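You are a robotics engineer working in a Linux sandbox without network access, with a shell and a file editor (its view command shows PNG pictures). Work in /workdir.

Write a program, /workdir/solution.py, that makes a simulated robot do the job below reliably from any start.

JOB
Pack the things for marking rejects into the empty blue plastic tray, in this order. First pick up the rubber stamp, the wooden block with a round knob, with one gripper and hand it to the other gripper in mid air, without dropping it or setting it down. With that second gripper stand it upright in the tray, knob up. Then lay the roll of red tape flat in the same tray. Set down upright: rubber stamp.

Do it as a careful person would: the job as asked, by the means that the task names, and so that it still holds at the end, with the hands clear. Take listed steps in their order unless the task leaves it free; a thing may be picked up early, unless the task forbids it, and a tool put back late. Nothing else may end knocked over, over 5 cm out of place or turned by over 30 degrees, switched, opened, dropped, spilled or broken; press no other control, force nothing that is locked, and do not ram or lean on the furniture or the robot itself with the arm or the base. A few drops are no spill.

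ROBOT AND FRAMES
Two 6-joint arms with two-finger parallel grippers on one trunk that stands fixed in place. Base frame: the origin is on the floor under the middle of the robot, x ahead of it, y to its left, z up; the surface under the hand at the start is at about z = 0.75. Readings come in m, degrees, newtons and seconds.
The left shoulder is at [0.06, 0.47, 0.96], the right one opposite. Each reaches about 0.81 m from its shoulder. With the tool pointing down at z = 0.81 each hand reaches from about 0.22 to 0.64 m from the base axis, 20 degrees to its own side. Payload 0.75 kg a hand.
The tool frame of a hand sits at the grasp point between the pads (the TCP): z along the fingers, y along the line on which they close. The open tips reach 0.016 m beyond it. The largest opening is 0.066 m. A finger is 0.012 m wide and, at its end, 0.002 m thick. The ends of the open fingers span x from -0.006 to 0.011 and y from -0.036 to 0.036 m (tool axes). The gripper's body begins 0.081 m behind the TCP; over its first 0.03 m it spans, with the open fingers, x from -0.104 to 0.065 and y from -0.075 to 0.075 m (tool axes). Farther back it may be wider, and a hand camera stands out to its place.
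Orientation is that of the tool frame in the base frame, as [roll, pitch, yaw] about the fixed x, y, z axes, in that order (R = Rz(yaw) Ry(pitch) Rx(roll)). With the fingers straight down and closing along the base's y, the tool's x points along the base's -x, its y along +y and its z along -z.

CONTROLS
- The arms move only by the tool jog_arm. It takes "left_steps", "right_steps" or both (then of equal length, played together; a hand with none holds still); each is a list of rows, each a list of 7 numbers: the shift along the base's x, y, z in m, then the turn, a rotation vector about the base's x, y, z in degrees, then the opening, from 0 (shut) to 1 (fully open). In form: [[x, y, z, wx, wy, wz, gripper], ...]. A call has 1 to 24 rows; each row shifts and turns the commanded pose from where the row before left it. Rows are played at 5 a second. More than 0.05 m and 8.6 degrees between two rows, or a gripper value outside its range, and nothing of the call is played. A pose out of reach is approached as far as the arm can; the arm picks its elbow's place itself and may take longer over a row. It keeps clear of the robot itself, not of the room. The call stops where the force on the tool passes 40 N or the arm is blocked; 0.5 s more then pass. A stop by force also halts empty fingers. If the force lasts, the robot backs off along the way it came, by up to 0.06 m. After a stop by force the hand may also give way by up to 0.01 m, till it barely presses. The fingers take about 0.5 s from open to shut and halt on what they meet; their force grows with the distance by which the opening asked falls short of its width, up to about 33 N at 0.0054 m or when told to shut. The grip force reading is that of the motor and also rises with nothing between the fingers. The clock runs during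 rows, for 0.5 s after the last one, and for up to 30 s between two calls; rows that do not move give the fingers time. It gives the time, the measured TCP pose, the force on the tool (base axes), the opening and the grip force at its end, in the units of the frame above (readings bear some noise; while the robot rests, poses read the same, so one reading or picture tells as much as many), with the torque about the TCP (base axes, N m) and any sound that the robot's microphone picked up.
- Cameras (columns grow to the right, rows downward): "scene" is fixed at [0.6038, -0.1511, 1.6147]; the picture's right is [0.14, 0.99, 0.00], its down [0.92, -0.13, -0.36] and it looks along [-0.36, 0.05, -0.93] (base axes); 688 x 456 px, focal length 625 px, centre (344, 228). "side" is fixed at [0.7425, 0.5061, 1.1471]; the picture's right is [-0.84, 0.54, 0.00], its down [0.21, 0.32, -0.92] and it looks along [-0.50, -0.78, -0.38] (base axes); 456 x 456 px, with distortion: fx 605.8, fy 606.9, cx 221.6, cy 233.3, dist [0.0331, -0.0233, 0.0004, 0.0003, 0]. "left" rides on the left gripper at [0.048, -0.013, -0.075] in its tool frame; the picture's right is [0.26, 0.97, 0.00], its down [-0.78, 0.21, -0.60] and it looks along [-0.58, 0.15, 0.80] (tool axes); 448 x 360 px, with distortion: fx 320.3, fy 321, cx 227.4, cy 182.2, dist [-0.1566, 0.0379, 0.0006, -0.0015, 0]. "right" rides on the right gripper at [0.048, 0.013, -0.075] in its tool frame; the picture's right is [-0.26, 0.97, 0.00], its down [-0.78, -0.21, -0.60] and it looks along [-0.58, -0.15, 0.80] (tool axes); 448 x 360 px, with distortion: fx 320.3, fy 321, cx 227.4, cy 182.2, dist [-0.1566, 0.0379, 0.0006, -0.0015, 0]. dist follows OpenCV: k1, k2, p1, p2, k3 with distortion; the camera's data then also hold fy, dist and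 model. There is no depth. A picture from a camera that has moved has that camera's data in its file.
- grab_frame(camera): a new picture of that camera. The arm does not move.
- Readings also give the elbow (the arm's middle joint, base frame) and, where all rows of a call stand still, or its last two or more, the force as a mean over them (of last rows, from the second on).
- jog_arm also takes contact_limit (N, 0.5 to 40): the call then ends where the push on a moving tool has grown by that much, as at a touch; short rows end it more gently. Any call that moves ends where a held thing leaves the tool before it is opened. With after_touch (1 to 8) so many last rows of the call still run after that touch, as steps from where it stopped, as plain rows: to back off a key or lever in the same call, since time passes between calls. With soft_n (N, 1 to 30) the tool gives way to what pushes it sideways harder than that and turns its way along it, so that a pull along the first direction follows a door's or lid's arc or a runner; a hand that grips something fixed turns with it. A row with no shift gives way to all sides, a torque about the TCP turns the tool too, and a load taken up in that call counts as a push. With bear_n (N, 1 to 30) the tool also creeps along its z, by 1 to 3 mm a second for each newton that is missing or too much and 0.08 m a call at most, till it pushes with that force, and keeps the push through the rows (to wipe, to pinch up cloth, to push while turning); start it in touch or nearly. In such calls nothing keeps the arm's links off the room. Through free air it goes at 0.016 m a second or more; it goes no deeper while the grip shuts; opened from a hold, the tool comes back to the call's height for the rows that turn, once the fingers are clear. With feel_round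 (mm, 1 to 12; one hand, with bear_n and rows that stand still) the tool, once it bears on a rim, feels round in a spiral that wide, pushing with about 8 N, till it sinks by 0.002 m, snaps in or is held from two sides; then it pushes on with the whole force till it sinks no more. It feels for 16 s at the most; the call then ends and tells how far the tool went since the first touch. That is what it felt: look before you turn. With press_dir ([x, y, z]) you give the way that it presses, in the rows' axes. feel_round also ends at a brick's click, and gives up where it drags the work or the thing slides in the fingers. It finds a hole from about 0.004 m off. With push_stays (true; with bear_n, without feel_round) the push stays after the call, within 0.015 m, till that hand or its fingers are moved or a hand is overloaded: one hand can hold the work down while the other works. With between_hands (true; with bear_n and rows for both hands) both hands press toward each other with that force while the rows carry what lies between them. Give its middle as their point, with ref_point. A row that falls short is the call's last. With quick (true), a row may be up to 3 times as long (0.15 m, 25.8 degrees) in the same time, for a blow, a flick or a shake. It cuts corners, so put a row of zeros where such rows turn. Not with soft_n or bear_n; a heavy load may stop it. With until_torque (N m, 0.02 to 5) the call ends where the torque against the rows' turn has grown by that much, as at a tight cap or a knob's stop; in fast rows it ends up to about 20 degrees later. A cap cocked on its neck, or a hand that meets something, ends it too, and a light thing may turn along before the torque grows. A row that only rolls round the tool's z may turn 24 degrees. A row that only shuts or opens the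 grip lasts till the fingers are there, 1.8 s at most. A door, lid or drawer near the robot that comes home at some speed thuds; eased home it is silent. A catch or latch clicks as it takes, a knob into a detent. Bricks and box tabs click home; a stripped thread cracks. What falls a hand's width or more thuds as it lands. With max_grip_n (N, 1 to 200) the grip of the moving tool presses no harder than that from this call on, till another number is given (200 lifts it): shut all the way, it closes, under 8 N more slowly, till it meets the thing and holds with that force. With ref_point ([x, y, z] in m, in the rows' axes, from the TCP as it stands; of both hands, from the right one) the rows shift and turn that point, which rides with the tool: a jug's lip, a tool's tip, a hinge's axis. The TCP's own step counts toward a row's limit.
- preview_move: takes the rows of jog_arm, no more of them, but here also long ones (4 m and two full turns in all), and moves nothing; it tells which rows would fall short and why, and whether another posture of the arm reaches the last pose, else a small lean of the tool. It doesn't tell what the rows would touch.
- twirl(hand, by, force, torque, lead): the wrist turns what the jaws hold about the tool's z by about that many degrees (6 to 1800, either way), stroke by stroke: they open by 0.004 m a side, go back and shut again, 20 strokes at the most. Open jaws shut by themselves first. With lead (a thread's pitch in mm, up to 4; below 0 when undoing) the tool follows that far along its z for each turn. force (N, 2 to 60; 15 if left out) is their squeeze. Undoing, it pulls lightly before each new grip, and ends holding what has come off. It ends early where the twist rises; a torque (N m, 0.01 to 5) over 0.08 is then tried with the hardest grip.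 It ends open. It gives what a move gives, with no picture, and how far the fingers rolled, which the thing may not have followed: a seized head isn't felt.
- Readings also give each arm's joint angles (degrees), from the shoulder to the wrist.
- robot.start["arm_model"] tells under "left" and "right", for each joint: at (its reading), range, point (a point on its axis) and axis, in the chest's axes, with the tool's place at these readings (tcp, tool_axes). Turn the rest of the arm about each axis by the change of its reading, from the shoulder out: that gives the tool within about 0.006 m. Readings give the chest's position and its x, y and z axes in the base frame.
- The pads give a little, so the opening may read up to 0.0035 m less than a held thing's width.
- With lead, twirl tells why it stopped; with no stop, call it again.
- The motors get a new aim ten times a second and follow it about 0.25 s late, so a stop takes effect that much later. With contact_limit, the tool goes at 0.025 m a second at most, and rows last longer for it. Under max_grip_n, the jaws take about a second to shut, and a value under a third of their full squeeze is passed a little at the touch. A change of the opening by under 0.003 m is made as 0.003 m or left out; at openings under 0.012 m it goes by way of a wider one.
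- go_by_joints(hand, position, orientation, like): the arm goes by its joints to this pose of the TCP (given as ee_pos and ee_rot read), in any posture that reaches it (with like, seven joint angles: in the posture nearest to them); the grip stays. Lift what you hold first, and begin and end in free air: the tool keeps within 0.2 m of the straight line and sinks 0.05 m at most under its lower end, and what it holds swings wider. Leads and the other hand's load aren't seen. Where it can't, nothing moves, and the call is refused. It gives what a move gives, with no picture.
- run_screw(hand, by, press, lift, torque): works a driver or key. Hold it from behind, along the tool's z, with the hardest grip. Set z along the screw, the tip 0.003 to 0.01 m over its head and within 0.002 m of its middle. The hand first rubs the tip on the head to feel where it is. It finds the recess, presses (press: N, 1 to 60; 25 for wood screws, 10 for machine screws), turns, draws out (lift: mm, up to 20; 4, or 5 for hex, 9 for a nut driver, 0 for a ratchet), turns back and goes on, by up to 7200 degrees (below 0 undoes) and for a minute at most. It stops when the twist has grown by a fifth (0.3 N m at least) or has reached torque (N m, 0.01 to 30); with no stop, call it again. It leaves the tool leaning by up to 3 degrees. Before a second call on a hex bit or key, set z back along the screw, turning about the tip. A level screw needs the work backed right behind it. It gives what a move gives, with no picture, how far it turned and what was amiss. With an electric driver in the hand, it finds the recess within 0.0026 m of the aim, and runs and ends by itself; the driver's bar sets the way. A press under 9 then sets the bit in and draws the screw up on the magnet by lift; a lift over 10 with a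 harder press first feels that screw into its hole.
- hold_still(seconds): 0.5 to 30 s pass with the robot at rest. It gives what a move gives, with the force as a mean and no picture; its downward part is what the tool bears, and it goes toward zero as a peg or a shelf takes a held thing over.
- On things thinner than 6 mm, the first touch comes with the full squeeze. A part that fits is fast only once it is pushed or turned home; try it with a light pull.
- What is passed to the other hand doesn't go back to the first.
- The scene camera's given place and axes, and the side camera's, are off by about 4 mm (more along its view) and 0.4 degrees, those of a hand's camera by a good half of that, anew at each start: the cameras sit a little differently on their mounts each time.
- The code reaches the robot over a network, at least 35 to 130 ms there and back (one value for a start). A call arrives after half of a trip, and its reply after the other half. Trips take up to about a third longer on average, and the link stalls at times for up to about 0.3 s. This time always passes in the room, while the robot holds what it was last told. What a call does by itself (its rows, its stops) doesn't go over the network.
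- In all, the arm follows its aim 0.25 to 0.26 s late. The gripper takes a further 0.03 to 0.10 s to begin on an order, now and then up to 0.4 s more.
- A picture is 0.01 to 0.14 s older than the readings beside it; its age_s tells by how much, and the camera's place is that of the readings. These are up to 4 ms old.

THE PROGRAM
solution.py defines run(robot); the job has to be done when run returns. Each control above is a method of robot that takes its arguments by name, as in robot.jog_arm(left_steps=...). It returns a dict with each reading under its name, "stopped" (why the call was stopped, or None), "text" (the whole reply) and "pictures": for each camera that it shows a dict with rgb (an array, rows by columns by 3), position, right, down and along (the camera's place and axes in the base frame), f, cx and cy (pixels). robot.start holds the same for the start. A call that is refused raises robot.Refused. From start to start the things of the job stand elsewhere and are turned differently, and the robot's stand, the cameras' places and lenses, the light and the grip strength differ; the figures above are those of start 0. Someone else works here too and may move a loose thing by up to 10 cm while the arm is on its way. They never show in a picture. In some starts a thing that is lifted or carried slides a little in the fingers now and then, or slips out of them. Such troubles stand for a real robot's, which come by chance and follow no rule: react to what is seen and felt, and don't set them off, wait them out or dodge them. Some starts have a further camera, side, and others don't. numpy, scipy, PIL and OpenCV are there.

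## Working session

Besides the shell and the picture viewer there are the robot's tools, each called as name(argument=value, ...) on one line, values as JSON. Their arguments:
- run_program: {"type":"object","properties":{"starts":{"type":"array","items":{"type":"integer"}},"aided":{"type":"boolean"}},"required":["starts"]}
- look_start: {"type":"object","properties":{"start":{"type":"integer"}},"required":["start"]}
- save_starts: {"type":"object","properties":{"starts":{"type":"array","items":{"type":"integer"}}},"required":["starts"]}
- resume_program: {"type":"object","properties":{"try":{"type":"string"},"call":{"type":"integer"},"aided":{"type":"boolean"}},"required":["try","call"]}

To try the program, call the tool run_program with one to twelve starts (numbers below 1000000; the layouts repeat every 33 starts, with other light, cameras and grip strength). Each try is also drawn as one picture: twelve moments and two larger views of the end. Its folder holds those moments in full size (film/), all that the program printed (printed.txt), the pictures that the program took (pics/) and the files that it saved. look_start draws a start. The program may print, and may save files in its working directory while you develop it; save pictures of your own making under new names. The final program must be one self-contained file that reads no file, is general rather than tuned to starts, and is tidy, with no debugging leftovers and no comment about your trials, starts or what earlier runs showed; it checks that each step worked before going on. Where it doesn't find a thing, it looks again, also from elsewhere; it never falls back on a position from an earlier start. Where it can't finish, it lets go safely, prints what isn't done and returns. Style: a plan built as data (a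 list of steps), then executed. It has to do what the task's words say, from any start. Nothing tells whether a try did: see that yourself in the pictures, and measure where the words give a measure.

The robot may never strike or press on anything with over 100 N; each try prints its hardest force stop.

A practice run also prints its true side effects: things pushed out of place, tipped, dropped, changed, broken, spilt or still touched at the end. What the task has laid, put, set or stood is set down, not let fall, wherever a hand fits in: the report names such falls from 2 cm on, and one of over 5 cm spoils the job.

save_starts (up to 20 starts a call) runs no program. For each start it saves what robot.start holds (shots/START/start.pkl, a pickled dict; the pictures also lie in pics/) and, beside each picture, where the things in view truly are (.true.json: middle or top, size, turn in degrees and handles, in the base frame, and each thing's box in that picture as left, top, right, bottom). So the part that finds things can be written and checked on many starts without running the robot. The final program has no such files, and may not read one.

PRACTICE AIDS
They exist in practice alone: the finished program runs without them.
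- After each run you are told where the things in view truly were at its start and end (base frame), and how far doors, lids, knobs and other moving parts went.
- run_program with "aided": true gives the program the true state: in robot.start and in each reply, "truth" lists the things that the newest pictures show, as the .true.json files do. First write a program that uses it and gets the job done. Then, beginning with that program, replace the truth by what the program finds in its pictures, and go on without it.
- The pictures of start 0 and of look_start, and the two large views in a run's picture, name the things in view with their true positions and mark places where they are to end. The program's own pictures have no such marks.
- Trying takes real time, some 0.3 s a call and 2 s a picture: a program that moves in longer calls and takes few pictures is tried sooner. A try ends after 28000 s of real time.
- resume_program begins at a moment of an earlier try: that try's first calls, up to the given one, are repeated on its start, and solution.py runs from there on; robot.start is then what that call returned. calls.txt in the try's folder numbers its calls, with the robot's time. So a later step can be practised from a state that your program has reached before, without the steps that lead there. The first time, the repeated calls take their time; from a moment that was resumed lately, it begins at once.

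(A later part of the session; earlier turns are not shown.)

run_program(starts=[15,16,17,18,19,20,21,22,23,24,25,26], aided=true)

```text
start 15: the program ran to its end; ended at 211 s after 133 calls; force stops 0; side effects: none; picture: runs/012_start15/film.png
truly, at the start (base frame, m): rubber stamp middle [0.561, -0.138, 0.789], turned -71.0 degrees; finished goods tray middle [0.577, 0.045, 0.765], turned -123.0 degrees; insulating tape middle [0.443, -0.159, 0.759], turned -137.0 degrees; scouring sponge middle [0.325, -0.156, 0.766]; lot card middle [0.41, -0.042, 0.75], turned -135.0 degrees; flux cleaner spray trigger middle [0.63, -0.19, 0.93], turned to -0.0 degrees (shut 0.0, open 20.0); ink pad middle [0.488, -0.29, 0.758], turned -135.0 degrees; flux cleaner spray middle [0.608, -0.212, 0.862], turned -135.0 degrees; soldering station plug middle [0.459, 0.078, 0.668], turned -135.0 degrees
truly, at the end (base frame, m): rubber stamp middle [0.604, 0.006, 0.791], turned 141.0 degrees; finished goods tray middle [0.577, 0.045, 0.765], turned -123.0 degrees; insulating tape middle [0.536, 0.042, 0.762], turned -120.0 degrees; scouring sponge middle [0.325, -0.156, 0.766]; ink pad middle [0.488, -0.29, 0.758], turned -135.0 degrees; flux cleaner spray trigger middle [0.63, -0.19, 0.93], turned to -0.0 degrees (shut 0.0, open 20.0); flux cleaner spray middle [0.608, -0.212, 0.862], turned -135.0 degrees; battery tester switch middle [0.638, 0.17, 0.789], turned to -24.0 degrees (shut -24.0, open 24.0); lot card middle [0.41, -0.042, 0.75], turned -135.0 degrees
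truly, parts that move: flux cleaner spray trigger turns from 0 (shut) to 20 (open) degrees: -0 at the start, -0 to -0 on the way, -0 at the end; battery tester switch turns from -24 (shut) to 24 (open) degrees: -24 at the start, -24 to -24 on the way, -24 at the end
#0 find the things on the bench
#10 pick up the stamp with the right hand
#11 cost 0.5
#27 hand the stamp to the left hand
#28 cost 0.1
#50 stand the stamp in the tray
#52 cost 1.0
#70 touch True [-2.5  2.1 -2.6]
#81 spot [-48.  18.] miss [-3.  2.] drift [-7. -6.  0.]
#81 pick up the tape
#82 cost 1.5
#100 lay the tape in the tray
#102 cost 1.9
#121 touch True [ 0.2  1.1 -1.8]
#132 spot [36. 18.] miss [-1. -7.] drift [-7. -4.  0.]
#132 check the tray with the hands clear
#133 Done: the stamp stands in the tray and the tape lies beside it.
real 537 s cpu 69 s

start 16: the program ran to its end; ended at 223 s after 149 calls; force stops 0; side effects: none; picture: runs/012_start16/film.png
truly, at the start (base frame, m): rubber stamp middle [0.578, -0.182, 0.789], turned -77.0 degrees; finished goods tray middle [0.588, 0.007, 0.765], turned -135.0 degrees; insulating tape middle [0.495, -0.156, 0.759], turned -135.0 degrees; scouring sponge middle [0.361, -0.191, 0.766]; lot card middle [0.445, -0.078, 0.75], turned -135.0 degrees; flux cleaner spray trigger middle [0.665, -0.226, 0.93], turned to -0.0 degrees (shut 0.0, open 20.0); ink pad middle [0.523, -0.325, 0.758], turned -135.0 degrees; flux cleaner spray middle [0.643, -0.247, 0.862], turned -135.0 degrees; soldering station plug middle [0.494, 0.043, 0.668], turned -135.0 degrees; battery tester switch middle [0.673, 0.135, 0.789], turned to -24.0 degrees (shut -24.0, open 24.0)
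truly, at the end (base frame, m): rubber stamp middle [0.593, 0.035, 0.791], turned 157.0 degrees; finished goods tray middle [0.588, 0.007, 0.765], turned -135.0 degrees; insulating tape middle [0.608, -0.043, 0.762], turned -109.0 degrees; scouring sponge middle [0.361, -0.191, 0.766]; ink pad middle [0.523, -0.325, 0.758], turned -135.0 degrees; flux cleaner spray trigger middle [0.665, -0.226, 0.93], turned to -0.0 degrees (shut 0.0, open 20.0); flux cleaner spray middle [0.643, -0.247, 0.862], turned -135.0 degrees; lot card middle [0.445, -0.078, 0.75], turned -135.0 degrees
truly, parts that move: flux cleaner spray trigger turns from 0 (shut) to 20 (open) degrees: -0 at the start, -0 to -0 on the way, -0 at the end; battery tester switch turns from -24 (shut) to 24 (open) degrees: -24 at the start, -24 to -24 on the way, -24 at the end; battery tester spring contact slides from 0 (shut) to 6 (open) mm: -0 at the start, -0 to -0 on the way, -0 at the end
#0 find the things on the bench
#9 pick up the stamp with the right hand
#10 cost 0.4
#26 hand the stamp to the left hand
#27 cost 0.1
#55 stand the stamp in the tray
#57 cost 1.7
#82 touch True [-2.9  0.2  0.1]
#95 spot [ 12. -30.] miss [-8. -2.] drift [ 2. 20. -0.]
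#95 pick up the tape
#96 cost 1.8
#113 lay the tape in the tray
#115 cost 1.4
#139 touch True [ 2.1 -0.4  1.5]
#148 spot [-48.  18.] miss [-1. -6.] drift [-1.  6.  0.]
#148 check the tray with the hands clear
#149 Done: the stamp stands in the tray and the tape lies beside it.
real 532 s cpu 67 s

start 17: the program ran to its end; ended at 265 s after 170 calls; force stops 0; side effects: none; picture: runs/012_start17/film.png
truly, at the start (base frame, m): rubber stamp middle [0.602, -0.109, 0.789], turned 12.0 degrees; finished goods tray middle [0.552, 0.042, 0.765], turned -135.0 degrees; insulating tape middle [0.522, -0.157, 0.759], turned 8.0 degrees; scouring sponge middle [0.325, -0.155, 0.766]; flux cleaner spray trigger middle [0.63, -0.19, 0.93], turned to -0.0 degrees (shut 0.0, open 20.0); lot card middle [0.41, -0.042, 0.75], turned -135.0 degrees; ink pad middle [0.488, -0.29, 0.758], turned -135.0 degrees; flux cleaner spray middle [0.608, -0.212, 0.862], turned -135.0 degrees; soldering station plug middle [0.459, 0.079, 0.668], turned -135.0 degrees; battery tester switch middle [0.637, 0.17, 0.789], turned to -24.0 degrees (shut -24.0, open 24.0); battery tester cord middle [0.704, 0.082, 0.758]
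truly, at the end (base frame, m): rubber stamp middle [0.602, 0.022, 0.791], turned 156.0 degrees; finished goods tray middle [0.553, 0.042, 0.765], turned -135.0 degrees; insulating tape middle [0.521, 0.042, 0.762], turned 3.0 degrees; scouring sponge middle [0.325, -0.155, 0.766]; ink pad middle [0.488, -0.29, 0.758], turned -135.0 degrees; flux cleaner spray trigger middle [0.63, -0.19, 0.93], turned to -0.0 degrees (shut 0.0, open 20.0); flux cleaner spray middle [0.608, -0.212, 0.862], turned -135.0 degrees; battery tester switch middle [0.637, 0.17, 0.789], turned to -24.0 degrees (shut -24.0, open 24.0)
truly, parts that move: flux cleaner spray trigger turns from 0 (shut) to 20 (open) degrees: -0 at the start, -0 to -0 on the way, -0 at the end; battery tester switch turns from -24 (shut) to 24 (open) degrees: -24 at the start, -24 to -24 on the way, -24 at the end; battery tester spring contact slides from 0 (shut) to 6 (open) mm: -0 at the start, -0 to -0 on the way, -0 at the end
#0 find the things on the bench
#9 pick up the stamp with the right hand
#10 cost 0.2
#28 hand the stamp to the left hand
#29 cost 0.0
#52 stand the stamp in the tray
#54 cost 1.2
#85 touch True [2.9 0.7 1.3]
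#97 spot [-48. -18.] miss [1. 1.] drift [7. 2. 0.]
#97 pick up the tape
#98 cost 1.7
#105   setback: the tape is not where it was
#114 pick up the tape
#115 cost 1.7
#133 lay the tape in the tray
#135 cost 1.3
#159 touch True [0.9 0.2 3.2]
#169 spot [24. 18.] miss [ 0. -8.] drift [ 8.  1. -0.]
#169 check the tray with the hands clear
#170 Done: the stamp stands in the tray and the tape lies beside it.
real 638 s cpu 85 s

start 18: the program ran to its end; ended at 238 s after 154 calls; force stops 0; side effects: none; picture: runs/012_start18/film.png
truly, at the start (base frame, m): rubber stamp middle [0.514, -0.194, 0.789], turned -17.0 degrees; finished goods tray middle [0.517, 0.007, 0.765], turned -135.0 degrees; insulating tape middle [0.376, -0.236, 0.759], turned 46.0 degrees; flux cleaner spray trigger middle [0.594, -0.226, 0.93], turned to -0.0 degrees (shut 0.0, open 20.0); flux cleaner spray middle [0.573, -0.247, 0.862], turned -135.0 degrees; ink pad middle [0.452, -0.325, 0.758], turned -135.0 degrees; lot card middle [0.375, -0.078, 0.75], turned -135.0 degrees; scouring sponge middle [0.29, -0.191, 0.766]; battery tester switch middle [0.602, 0.135, 0.789], turned to -24.0 degrees (shut -24.0, open 24.0); soldering station plug middle [0.424, 0.043, 0.668], turned -135.0 degrees; battery tester cord middle [0.668, 0.047, 0.758]; battery tester middle [0.675, 0.193, 0.773], turned -120.0 degrees; battery tester spring contact middle [0.695, 0.18, 0.79], slid to -0.0 (shut 0.0, open 0.006)
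truly, at the end (base frame, m): rubber stamp middle [0.567, -0.016, 0.791], turned 150.0 degrees; finished goods tray middle [0.517, 0.007, 0.765], turned -135.0 degrees; insulating tape middle [0.481, 0.031, 0.762], turned 106.0 degrees; scouring sponge middle [0.29, -0.191, 0.766]; ink pad middle [0.452, -0.325, 0.758], turned -135.0 degrees; flux cleaner spray trigger middle [0.594, -0.226, 0.93], turned to -0.0 degrees (shut 0.0, open 20.0); flux cleaner spray middle [0.573, -0.247, 0.862], turned -135.0 degrees; lot card middle [0.375, -0.078, 0.75], turned -135.0 degrees; battery tester switch middle [0.602, 0.135, 0.789], turned to -24.0 degrees (shut -24.0, open 24.0)
truly, parts that move: flux cleaner spray trigger turns from 0 (shut) to 20 (open) degrees: -0 at the start, -0 to -0 on the way, -0 at the end; battery tester switch turns from -24 (shut) to 24 (open) degrees: -24 at the start, -24 to -24 on the way, -24 at the end; battery tester spring contact slides from 0 (shut) to 6 (open) mm: -0 at the start, -0 to -0 on the way, -0 at the end
#0 find the things on the bench
#10 pick up the stamp with the right hand
#11 cost 0.2
#26 hand the stamp to the left hand
#27 cost 0.0
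#49 stand the stamp in the tray
#51 cost 0.2
#78 touch True [ 0.6 -3.4  4.1]
#90 spot [-48. -18.] miss [ 5. -0.] drift [-7.  3. -0.]
#90 pick up the tape
#91 cost 0.4
#111 lay the tape in the tray
#113 cost 0.2
#143 touch True [-0.5  0.4 -6. ]
#153 spot [36.  6.] miss [-5.  3.] drift [ -2. -10.  -0.]
#153 check the tray with the hands clear
#154 Done: the stamp stands in the tray and the tape lies beside it.
real 605 s cpu 74 s

start 19: the program ran to its end; ended at 269 s after 162 calls; force stops 3, the hardest at 40 N; side effects: none; picture: runs/012_start19/film.png
truly, at the start (base frame, m): rubber stamp middle [0.487, -0.209, 0.789], turned -37.0 degrees; finished goods tray middle [0.503, 0.025, 0.765], turned -123.0 degrees; insulating tape middle [0.392, -0.164, 0.759], turned 128.0 degrees; flux cleaner spray trigger middle [0.594, -0.226, 0.93], turned to -0.0 degrees (shut 0.0, open 20.0); flux cleaner spray middle [0.573, -0.247, 0.862], turned -135.0 degrees; ink pad middle [0.452, -0.325, 0.758], turned -135.0 degrees; scouring sponge middle [0.29, -0.191, 0.766]; lot card middle [0.375, -0.078, 0.75], turned -135.0 degrees; battery tester plug middle [0.695, -0.116, 0.764], turned -135.0 degrees; soldering station plug middle [0.424, 0.043, 0.668], turned -135.0 degrees; battery tester switch middle [0.602, 0.135, 0.789], turned to -24.0 degrees (shut -24.0, open 24.0)
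truly, at the end (base frame, m): rubber stamp middle [0.553, 0.015, 0.791], turned 166.0 degrees; finished goods tray middle [0.503, 0.025, 0.765], turned -123.0 degrees; insulating tape middle [0.466, 0.036, 0.762], turned 162.0 degrees; scouring sponge middle [0.29, -0.191, 0.766]; ink pad middle [0.452, -0.325, 0.758], turned -135.0 degrees; flux cleaner spray trigger middle [0.594, -0.226, 0.93], turned to -0.0 degrees (shut 0.0, open 20.0); flux cleaner spray middle [0.573, -0.247, 0.862], turned -135.0 degrees; lot card middle [0.375, -0.078, 0.75], turned -135.0 degrees; battery tester switch middle [0.602, 0.135, 0.789], turned to -24.0 degrees (shut -24.0, open 24.0)
truly, parts that move: flux cleaner spray trigger turns from 0 (shut) to 20 (open) degrees: -0 at the start, -0 to -0 on the way, -0 at the end; battery tester switch turns from -24 (shut) to 24 (open) degrees: -24 at the start, -24 to -24 on the way, -24 at the end; battery tester spring contact slides from 0 (shut) to 6 (open) mm: -0 at the start, -0 to -0 on the way, -0 at the end
t 40 N
#95 stops so far: 3, the hardest at 40 N
#96 stops so far: 3, the hardest at 40 N
#97 stops so far: 3, the hardest at 40 N
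#98 stops so far: 3, the hardest at 40 N
#99 stops so far: 3, the hardest at 40 N
#100 stops so far: 3, the hardest at 40 N
#101 stops so far: 3, the hardest at 40 N
#102 stops so far: 3, the hardest at 40 N
#103 stops so far: 3, the hardest at 40 N
#104 spot [-48. -18.] miss [-3.  2.] drift [-9. -7. -0.]
#104 pick up the tape
#105 cost 0.4
#106 stops so far: 3, the hardest at 40 N
#107 stops so far: 3, the hardest at 40 N
#110 stops so far: 3, the hardest at 40 N
#111 stops so far: 3, the hardest at 40 N
#112 stops so far: 3, the hardest at 40 N
#113 stops so far: 3, the hardest at 40 N
#115 stops so far: 3, the hardest at 40 N
#116 stops so far: 3, the hardest at 40 N
#118 stops so far: 3, the hardest at 40 N
#120 stops so far: 3, the hardest at 40 N
#121 stops so far: 3, the hardest at 40 N
#122 stops so far: 3, the hardest at 40 N
#123 stops so far: 3, the hardest at 40 N
#124 stops so far: 3, the hardest at 40 N
#125 stops so far: 3, the hardest at 40 N
#126 lay the tape in the tray
#128 cost 0.3
#129 stops so far: 3, the hardest at 40 N
#132 stops so far: 3, the hardest at 40 N
#133 stops so far: 3, the hardest at 40 N
#134 stops so far: 3, the hardest at 40 N
#136 stops so far: 3, the hardest at 40 N
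#137 stops so far: 3, the hardest at 40 N
#140 stops so far: 3, the hardest at 40 N
#141 stops so far: 3, the hardest at 40 N
#142 stops so far: 3, the hardest at 40 N
#143 stops so far: 3, the hardest at 40 N
#144 stops so far: 3, the hardest at 40 N
#145 stops so far: 3, the hardest at 40 N
#146 stops so far: 3, the hardest at 40 N
#147 stops so far: 3, the hardest at 40 N
#148 stops so far: 3, the hardest at 40 N
#149 stops so far: 3, the hardest at 40 N
#150 stops so far: 3, the hardest at 40 N
#151 stops so far: 3, the hardest at 40 N
#152 stops so far: 3, the hardest at 40 N
#152 touch True [-1.   0.2 -1.2]
#153 stops so far: 3, the hardest at 40 N
#154 stops so far: 3, the hardest at 40 N
#155 stops so far: 3, the hardest at 40 N
#156 stops so far: 3, the hardest at 40 N
#157 stops so far: 3, the hardest at 40 N
#158 stops so far: 3, the hardest at 40 N
#159 stops so far: 3, the hardest at 40 N
#160 stops so far: 3, the hardest at 40 N
#161 spot [36.  6.] miss [-6. -4.] drift [ 1. -5. -0.]
#161 check the tray with the hands clear
#162 Done: the stamp stands in the tray and the tape lies beside it.
real 684 s cpu 103 s

start 20: the program ran to its end; ended at 232 s after 162 calls; force stops 0; side effects: none; picture: runs/012_start20/film.png
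truly, at the start (base frame, m): rubber stamp middle [0.489, -0.206, 0.789], turned 66.0 degrees; finished goods tray middle [0.482, -0.028, 0.765], turned -135.0 degrees; insulating tape middle [0.397, -0.178, 0.759], turned -33.0 degrees; flux cleaner spray trigger middle [0.559, -0.261, 0.93], turned to -0.0 degrees (shut 0.0, open 20.0); flux cleaner spray middle [0.537, -0.283, 0.862], turned -135.0 degrees; ink pad middle [0.417, -0.36, 0.758], turned -135.0 degrees; scouring sponge middle [0.255, -0.226, 0.766]; lot card middle [0.339, -0.113, 0.75], turned -135.0 degrees; battery tester switch middle [0.567, 0.099, 0.789], turned to -24.0 degrees (shut -24.0, open 24.0); battery tester plug middle [0.66, -0.151, 0.764], turned -135.0 degrees; soldering station plug middle [0.388, 0.008, 0.668], turned -135.0 degrees; battery tester cord middle [0.633, 0.011, 0.758]; battery tester middle [0.64, 0.158, 0.773], turned -120.0 degrees; battery tester spring contact middle [0.66, 0.145, 0.79], slid to -0.0 (shut 0.0, open 0.006)
truly, at the end (base frame, m): rubber stamp middle [0.526, -0.047, 0.791], turned -34.0 degrees; finished goods tray middle [0.482, -0.028, 0.765], turned -135.0 degrees; insulating tape middle [0.453, -0.001, 0.762], turned -25.0 degrees; flux cleaner spray trigger middle [0.559, -0.261, 0.93], turned to -0.0 degrees (shut 0.0, open 20.0); scouring sponge middle [0.255, -0.226, 0.766]; ink pad middle [0.417, -0.36, 0.758], turned -135.0 degrees; flux cleaner spray middle [0.537, -0.283, 0.862], turned -135.0 degrees; lot card middle [0.339, -0.113, 0.75], turned -135.0 degrees; battery tester switch middle [0.567, 0.099, 0.789], turned to -24.0 degrees (shut -24.0, open 24.0)
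truly, parts that move: flux cleaner spray trigger turns from 0 (shut) to 20 (open) degrees: -0 at the start, -0 to -0 on the way, -0 at the end; battery tester switch turns from -24 (shut) to 24 (open) degrees: -24 at the start, -24 to -24 on the way, -24 at the end; battery tester spring contact slides from 0 (shut) to 6 (open) mm: -0 at the start, -0 to -0 on the way, -0 at the end
#0 find the things on the bench
#10 pick up the stamp with the right hand
#11 cost 0.6
#32 hand the stamp to the left hand
#33 cost 0.2
#60 stand the stamp in the tray
#62 cost 0.1
#90 touch True [ 0.1  1.9 -3.4]
#105 spot [-48. -18.] miss [-2.  3.] drift [-9.  0.  0.]
#105 pick up the tape
#106 cost 0.2
#126 lay the tape in the tray
#128 cost 0.0
#150 touch True [1.4 3.4 4.8]
#161 spot [36.  6.] miss [0. 5.] drift [ 6.  8. -0.]
#161 check the tray with the hands clear
#162 Done: the stamp stands in the tray and the tape lies beside it.
real 581 s cpu 72 s

start 21: the program ran to its end; ended at 236 s after 154 calls; force stops 0; side effects: none; picture: runs/012_start21/film.png
truly, at the start (base frame, m): rubber stamp middle [0.529, -0.16, 0.789], turned -29.0 degrees; finished goods tray middle [0.565, -0.029, 0.765], turned 39.0 degrees; insulating tape middle [0.441, -0.217, 0.759], turned -114.0 degrees; scouring sponge middle [0.325, -0.226, 0.766]; ink pad middle [0.488, -0.36, 0.758], turned -135.0 degrees; lot card middle [0.41, -0.113, 0.75], turned -135.0 degrees; flux cleaner spray trigger middle [0.63, -0.261, 0.93], turned to -0.0 degrees (shut 0.0, open 20.0); flux cleaner spray middle [0.608, -0.283, 0.862], turned -135.0 degrees; soldering station plug middle [0.459, 0.008, 0.668], turned -135.0 degrees; battery tester switch middle [0.638, 0.1, 0.789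], turned to -24.0 degrees (shut -24.0, open 24.0); battery tester cord middle [0.704, 0.012, 0.757]; battery tester plug middle [0.731, -0.151, 0.764], turned -135.0 degrees; battery tester middle [0.71, 0.158, 0.773], turned -120.0 degrees; battery tester spring contact middle [0.731, 0.145, 0.79], slid to -0.0 (shut 0.0, open 0.006)
truly, at the end (base frame, m): rubber stamp middle [0.583, 0.001, 0.791], turned 148.0 degrees; finished goods tray middle [0.565, -0.029, 0.765], turned 39.0 degrees; insulating tape middle [0.575, -0.071, 0.762], turned -128.0 degrees; scouring sponge middle [0.325, -0.226, 0.766]; ink pad middle [0.488, -0.36, 0.758], turned -135.0 degrees; flux cleaner spray trigger middle [0.63, -0.261, 0.93], turned to -0.0 degrees (shut 0.0, open 20.0); flux cleaner spray middle [0.608, -0.283, 0.862], turned -135.0 degrees; lot card middle [0.41, -0.113, 0.75], turned -135.0 degrees
truly, parts that move: flux cleaner spray trigger turns from 0 (shut) to 20 (open) degrees: -0 at the start, -0 to -0 on the way, -0 at the end; battery tester switch turns from -24 (shut) to 24 (open) degrees: -24 at the start, -24 to -24 on the way, -24 at the end; battery tester spring contact slides from 0 (shut) to 6 (open) mm: -0 at the start, -0 to -0 on the way, -0 at the end
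#0 find the things on the bench
#9 pick up the stamp with the right hand
#10 cost 0.0
#26 hand the stamp to the left hand
#27 cost 0.2
#49 stand the stamp in the tray
#51 cost 0.7
#75 touch True [0.4 1.7 2.7]
#89 spot [ 12. -30.] miss [2. 2.] drift [-3. -3. -0.]
#89 pick up the tape
#90 cost 0.5
#109 lay the tape in the tray
#111 cost 0.4
#140 touch True [ 1.   0.8 -7.9]
#153 spot [-36.  18.] miss [ 2. -4.] drift [-14.  14.  -0.]
#153 check the tray with the hands clear
#154 Done: the stamp stands in the tray and the tape lies beside it.
real 591 s cpu 73 s

start 22: the program ran to its end; ended at 214 s after 141 calls; force stops 0; side effects: none; picture: runs/012_start22/film.png
truly, at the start (base frame, m): rubber stamp middle [0.602, -0.111, 0.789], turned -116.0 degrees; finished goods tray middle [0.509, 0.033, 0.765], turned 57.0 degrees; insulating tape middle [0.467, -0.141, 0.759], turned 32.0 degrees; flux cleaner spray trigger middle [0.594, -0.226, 0.93], turned to -0.0 degrees (shut 0.0, open 20.0); scouring sponge middle [0.29, -0.191, 0.766]; flux cleaner spray middle [0.573, -0.247, 0.862], turned -135.0 degrees; lot card middle [0.375, -0.078, 0.75], turned -135.0 degrees; ink pad middle [0.452, -0.325, 0.758], turned -135.0 degrees; battery tester switch middle [0.602, 0.135, 0.789], turned to -24.0 degrees (shut -24.0, open 24.0); soldering station plug middle [0.424, 0.043, 0.668], turned -135.0 degrees; battery tester middle [0.675, 0.193, 0.773], turned -120.0 degrees; battery tester cord middle [0.669, 0.047, 0.757]; battery tester spring contact middle [0.695, 0.18, 0.79], slid to -0.0 (shut 0.0, open 0.006)
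truly, at the end (base frame, m): rubber stamp middle [0.551, 0.028, 0.791], turned -8.0 degrees; finished goods tray middle [0.509, 0.033, 0.765], turned 57.0 degrees; insulating tape middle [0.468, 0.038, 0.762], turned 50.0 degrees; scouring sponge middle [0.29, -0.191, 0.766]; ink pad middle [0.452, -0.325, 0.758], turned -135.0 degrees; flux cleaner spray trigger middle [0.594, -0.226, 0.93], turned to -0.0 degrees (shut 0.0, open 20.0); flux cleaner spray middle [0.573, -0.247, 0.862], turned -135.0 degrees; lot card middle [0.375, -0.078, 0.75], turned -135.0 degrees; battery tester switch middle [0.602, 0.135, 0.789], turned to -24.0 degrees (shut -24.0, open 24.0)
truly, parts that move: flux cleaner spray trigger turns from 0 (shut) to 20 (open) degrees: -0 at the start, -0 to -0 on the way, -0 at the end; battery tester switch turns from -24 (shut) to 24 (open) degrees: -24 at the start, -24 to -24 on the way, -24 at the end; battery tester spring contact slides from 0 (shut) to 6 (open) mm: -0 at the start, -0 to -0 on the way, -0 at the end
#0 find the things on the bench
#9 pick up the stamp with the right hand
#10 cost 0.7
#26 hand the stamp to the left hand
#27 cost 0.0
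#46 stand the stamp in the tray
#48 cost 0.3
#73 touch True [ 3.  -0.   8.9]
#85 spot [-36. -18.] miss [ 2. -0.] drift [10. 21.  0.]
#85 pick up the tape
#86 cost 0.5
#105 lay the tape in the tray
#107 cost 0.4
#128 touch True [-0.4  2.6  2.2]
#140 spot [36. 18.] miss [-2.  1.] drift [-2. -2. -0.]
#140 check the tray with the hands clear
#141 Done: the stamp stands in the tray and the tape lies beside it.
real 530 s cpu 63 s

start 23: the program ran to its end; ended at 225 s after 153 calls; force stops 0; side effects: none; picture: runs/012_start23/film.png
truly, at the start (base frame, m): rubber stamp middle [0.518, -0.182, 0.789], turned -146.0 degrees; finished goods tray middle [0.477, -0.007, 0.765], turned 61.0 degrees; insulating tape middle [0.389, -0.191, 0.759], turned -135.0 degrees; flux cleaner spray trigger middle [0.559, -0.261, 0.93], turned to -0.0 degrees (shut 0.0, open 20.0); flux cleaner spray middle [0.537, -0.283, 0.862], turned -135.0 degrees; ink pad middle [0.417, -0.36, 0.758], turned -135.0 degrees; scouring sponge middle [0.255, -0.226, 0.766]; lot card middle [0.339, -0.113, 0.75], turned -135.0 degrees; battery tester plug middle [0.66, -0.151, 0.764], turned -135.0 degrees; battery tester switch middle [0.567, 0.099, 0.789], turned to -24.0 degrees (shut -24.0, open 24.0); soldering station plug middle [0.388, 0.008, 0.668], turned -135.0 degrees; battery tester cord middle [0.633, 0.011, 0.758]
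truly, at the end (base frame, m): rubber stamp middle [0.527, -0.015, 0.791], turned -26.0 degrees; finished goods tray middle [0.477, -0.007, 0.765], turned 61.0 degrees; insulating tape middle [0.426, 0.01, 0.762], turned -126.0 degrees; scouring sponge middle [0.255, -0.226, 0.766]; flux cleaner spray trigger middle [0.559, -0.261, 0.93], turned to -0.0 degrees (shut 0.0, open 20.0); ink pad middle [0.417, -0.36, 0.758], turned -135.0 degrees; flux cleaner spray middle [0.537, -0.283, 0.862], turned -135.0 degrees; lot card middle [0.339, -0.113, 0.75], turned -135.0 degrees; battery tester switch middle [0.567, 0.099, 0.789], turned to -24.0 degrees (shut -24.0, open 24.0)
truly, parts that move: flux cleaner spray trigger turns from 0 (shut) to 20 (open) degrees: -0 at the start, -0 to -0 on the way, -0 at the end; battery tester switch turns from -24 (shut) to 24 (open) degrees: -24 at the start, -24 to -24 on the way, -24 at the end; battery tester spring contact slides from 0 (shut) to 6 (open) mm: -0 at the start, -0 to -0 on the way, -0 at the end
#0 find the things on the bench
#8 pick up the stamp with the right hand
#9 cost 0.5
#25 hand the stamp to the left hand
#26 cost 0.0
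#45 stand the stamp in the tray
#47 cost 0.2
#79 touch True [ 1.2 -2.4  0.7]
#89 spot [-48. -18.] miss [ 0. -1.] drift [-7. -9. -0.]
#89 pick up the tape
#90 cost 0.1
#111 lay the tape in the tray
#113 cost 0.2
#141 touch True [2.4 3.8 1.5]
#152 spot [48. 18.] miss [-2.  9.] drift [  6. -10.  -0.]
#152 check the tray with the hands clear
#153 Done: the stamp stands in the tray and the tape lies beside it.
real 560 s cpu 75 s

start 24: the program ran to its end; ended at 223 s after 149 calls; force stops 0; side effects: none; picture: runs/012_start24/film.png
truly, at the start (base frame, m): rubber stamp middle [0.53, -0.197, 0.789], turned -147.0 degrees; finished goods tray middle [0.482, -0.028, 0.765], turned -135.0 degrees; insulating tape middle [0.427, -0.15, 0.759], turned 63.0 degrees; flux cleaner spray trigger middle [0.559, -0.261, 0.93], turned to -0.0 degrees (shut 0.0, open 20.0); flux cleaner spray middle [0.537, -0.283, 0.862], turned -135.0 degrees; ink pad middle [0.417, -0.36, 0.758], turned -135.0 degrees; scouring sponge middle [0.255, -0.226, 0.766]; lot card middle [0.339, -0.113, 0.75], turned -135.0 degrees; battery tester plug middle [0.66, -0.151, 0.764], turned -135.0 degrees; soldering station plug middle [0.388, 0.008, 0.668], turned -135.0 degrees; battery tester switch middle [0.567, 0.099, 0.789], turned to -24.0 degrees (shut -24.0, open 24.0); battery tester cord middle [0.633, 0.011, 0.758]; yellow torch cover middle [0.744, -0.021, 0.767], turned 134.0 degrees; yellow torch cover middle [0.747, -0.015, 0.778], turned 134.0 degrees
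truly, at the end (base frame, m): rubber stamp middle [0.524, -0.052, 0.791], turned -35.0 degrees; finished goods tray middle [0.482, -0.028, 0.765], turned -135.0 degrees; insulating tape middle [0.453, -0.006, 0.762], turned 79.0 degrees; scouring sponge middle [0.255, -0.226, 0.766]; flux cleaner spray trigger middle [0.559, -0.261, 0.93], turned to -0.0 degrees (shut 0.0, open 20.0); ink pad middle [0.417, -0.36, 0.758], turned -135.0 degrees; flux cleaner spray middle [0.537, -0.283, 0.862], turned -135.0 degrees; lot card middle [0.339, -0.113, 0.75], turned -135.0 degrees; battery tester switch middle [0.567, 0.099, 0.789], turned to -24.0 degrees (shut -24.0, open 24.0)
truly, parts that move: flux cleaner spray trigger turns from 0 (shut) to 20 (open) degrees: -0 at the start, -0 to -0 on the way, -0 at the end; battery tester switch turns from -24 (shut) to 24 (open) degrees: -24 at the start, -24 to -24 on the way, -24 at the end; battery tester spring contact slides from 0 (shut) to 6 (open) mm: -0 at the start, -0 to -0 on the way, -0 at the end
#0 find the things on the bench
#9 pick up the stamp with the right hand
#10 cost 1.0
#26 hand the stamp to the left hand
#27 cost 0.0
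#46 stand the stamp in the tray
#48 cost 0.2
#74 touch True [-0.1 -1.6 -0.8]
#86 spot [-48. -18.] miss [-5. -2.] drift [ 3. -2. -0.]
#86 pick up the tape
#87 cost 0.2
#108 lay the tape in the tray
#110 cost 0.1
#137 touch True [ 0.9 -1.7 -2.9]
#148 spot [36.  6.] miss [1. 0.] drift [7. 6. 0.]
#148 check the tray with the hands clear
#149 Done: the stamp stands in the tray and the tape lies beside it.
real 578 s cpu 72 s

start 25: the program ran to its end; ended at 217 s after 147 calls; force stops 0; side effects: none; picture: runs/012_start25/film.png
truly, at the start (base frame, m): rubber stamp middle [0.515, -0.169, 0.789], turned 155.0 degrees; finished goods tray middle [0.505, 0.034, 0.765], turned -125.0 degrees; insulating tape middle [0.406, -0.181, 0.759], turned -105.0 degrees; flux cleaner spray trigger middle [0.594, -0.226, 0.93], turned to -0.0 degrees (shut 0.0, open 20.0); flux cleaner spray middle [0.573, -0.247, 0.862], turned -135.0 degrees; ink pad middle [0.452, -0.325, 0.758], turned -135.0 degrees; lot card middle [0.375, -0.078, 0.75], turned -135.0 degrees; scouring sponge middle [0.29, -0.191, 0.766]; battery tester switch middle [0.602, 0.135, 0.789], turned to -24.0 degrees (shut -24.0, open 24.0); soldering station plug middle [0.424, 0.043, 0.668], turned -135.0 degrees; battery tester cord middle [0.668, 0.049, 0.757]; battery tester plug middle [0.695, -0.116, 0.764], turned -135.0 degrees; battery tester middle [0.675, 0.193, 0.773], turned -120.0 degrees; battery tester spring contact middle [0.695, 0.18, 0.79], slid to -0.0 (shut 0.0, open 0.006)
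truly, at the end (base frame, m): rubber stamp middle [0.543, 0.029, 0.791], turned -17.0 degrees; finished goods tray middle [0.505, 0.034, 0.765], turned -125.0 degrees; insulating tape middle [0.466, 0.038, 0.762], turned -57.0 degrees; scouring sponge middle [0.29, -0.191, 0.766]; ink pad middle [0.452, -0.325, 0.758], turned -135.0 degrees; flux cleaner spray trigger middle [0.594, -0.226, 0.93], turned to -0.0 degrees (shut 0.0, open 20.0); flux cleaner spray middle [0.573, -0.247, 0.862], turned -135.0 degrees; lot card middle [0.375, -0.078, 0.75], turned -135.0 degrees; battery tester switch middle [0.602, 0.135, 0.789], turned to -24.0 degrees (shut -24.0, open 24.0)
truly, parts that move: flux cleaner spray trigger turns from 0 (shut) to 20 (open) degrees: -0 at the start, -0 to -0 on the way, -0 at the end; battery tester switch turns from -24 (shut) to 24 (open) degrees: -24 at the start, -24 to -24 on the way, -24 at the end; battery tester spring contact slides from 0 (shut) to 6 (open) mm: -0 at the start, -0 to -0 on the way, -0 at the end
#0 find the things on the bench
#11 pick up the stamp with the right hand
#12 cost 0.0
#29 hand the stamp to the left hand
#30 cost 0.0
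#53 stand the stamp in the tray
#55 cost 0.4
#80 touch True [ 0.6  1.9 -1.6]
#93 spot [-36. -18.] miss [-0.  0.] drift [-7. -7.  0.]
#93 pick up the tape
#94 cost 0.5
#111 lay the tape in the tray
#113 cost 0.4
#134 touch True [1.5 0.6 0. ]
#146 spot [36. 18.] miss [-0. -2.] drift [  2. -10.  -0.]
#146 check the tray with the hands clear
#147 Done: the stamp stands in the tray and the tape lies beside it.
real 544 s cpu 69 s

start 26: the program ran to its end; ended at 227 s after 158 calls; force stops 0; side effects: none; picture: runs/012_start26/film.png
truly, at the start (base frame, m): rubber stamp middle [0.553, -0.211, 0.789], turned 61.0 degrees; finished goods tray middle [0.552, -0.028, 0.765], turned -135.0 degrees; insulating tape middle [0.445, -0.19, 0.759], turned 136.0 degrees; scouring sponge middle [0.325, -0.226, 0.766]; lot card middle [0.41, -0.113, 0.75], turned -135.0 degrees; flux cleaner spray trigger middle [0.63, -0.261, 0.93], turned to -0.0 degrees (shut 0.0, open 20.0); ink pad middle [0.488, -0.36, 0.758], turned -135.0 degrees; flux cleaner spray middle [0.608, -0.283, 0.862], turned -135.0 degrees; soldering station plug middle [0.459, 0.008, 0.668], turned -135.0 degrees; battery tester switch middle [0.638, 0.1, 0.789], turned to -24.0 degrees (shut -24.0, open 24.0); battery tester cord middle [0.704, 0.011, 0.758]; battery tester middle [0.71, 0.158, 0.773], turned -120.0 degrees; battery tester spring contact middle [0.731, 0.145, 0.79], slid to -0.0 (shut 0.0, open 0.006); battery tester plug middle [0.731, -0.151, 0.764], turned -135.0 degrees
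truly, at the end (base frame, m): rubber stamp middle [0.561, 0.008, 0.791], turned 148.0 degrees; finished goods tray middle [0.553, -0.028, 0.765], turned -135.0 degrees; insulating tape middle [0.574, -0.074, 0.762], turned 147.0 degrees; scouring sponge middle [0.325, -0.226, 0.766]; ink pad middle [0.488, -0.36, 0.758], turned -135.0 degrees; flux cleaner spray trigger middle [0.63, -0.261, 0.93], turned to -0.0 degrees (shut 0.0, open 20.0); flux cleaner spray middle [0.608, -0.283, 0.862], turned -135.0 degrees; lot card middle [0.41, -0.113, 0.75], turned -135.0 degrees
truly, parts that move: flux cleaner spray trigger turns from 0 (shut) to 20 (open) degrees: -0 at the start, -0 to -0 on the way, -0 at the end; battery tester switch turns from -24 (shut) to 24 (open) degrees: -24 at the start, -24 to -24 on the way, -24 at the end; battery tester spring contact slides from 0 (shut) to 6 (open) mm: -0 at the start, -0 to -0 on the way, -0 at the end
#0 find the things on the bench
#10 pick up the stamp with the right hand
#11 cost 0.8
#30 hand the stamp to the left hand
#31 cost 0.0
#62 stand the stamp in the tray
#64 cost 0.9
#90 touch True [ 1.3 -1.9  2.4]
#105 spot [ 24. -30.] miss [ 4. -2.] drift [-10.   1.   0.]
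#105 pick up the tape
#106 cost 0.5
#124 lay the tape in the tray
#126 cost 0.4
#146 touch True [ 0.8  0.9 -2.6]
#157 spot [-48.  18.] miss [1. 1.] drift [-7. -7. -0.]
#157 check the tray with the hands clear
#158 Done: the stamp stands in the tray and the tape lies beside it.
real 578 s cpu 75 s
```

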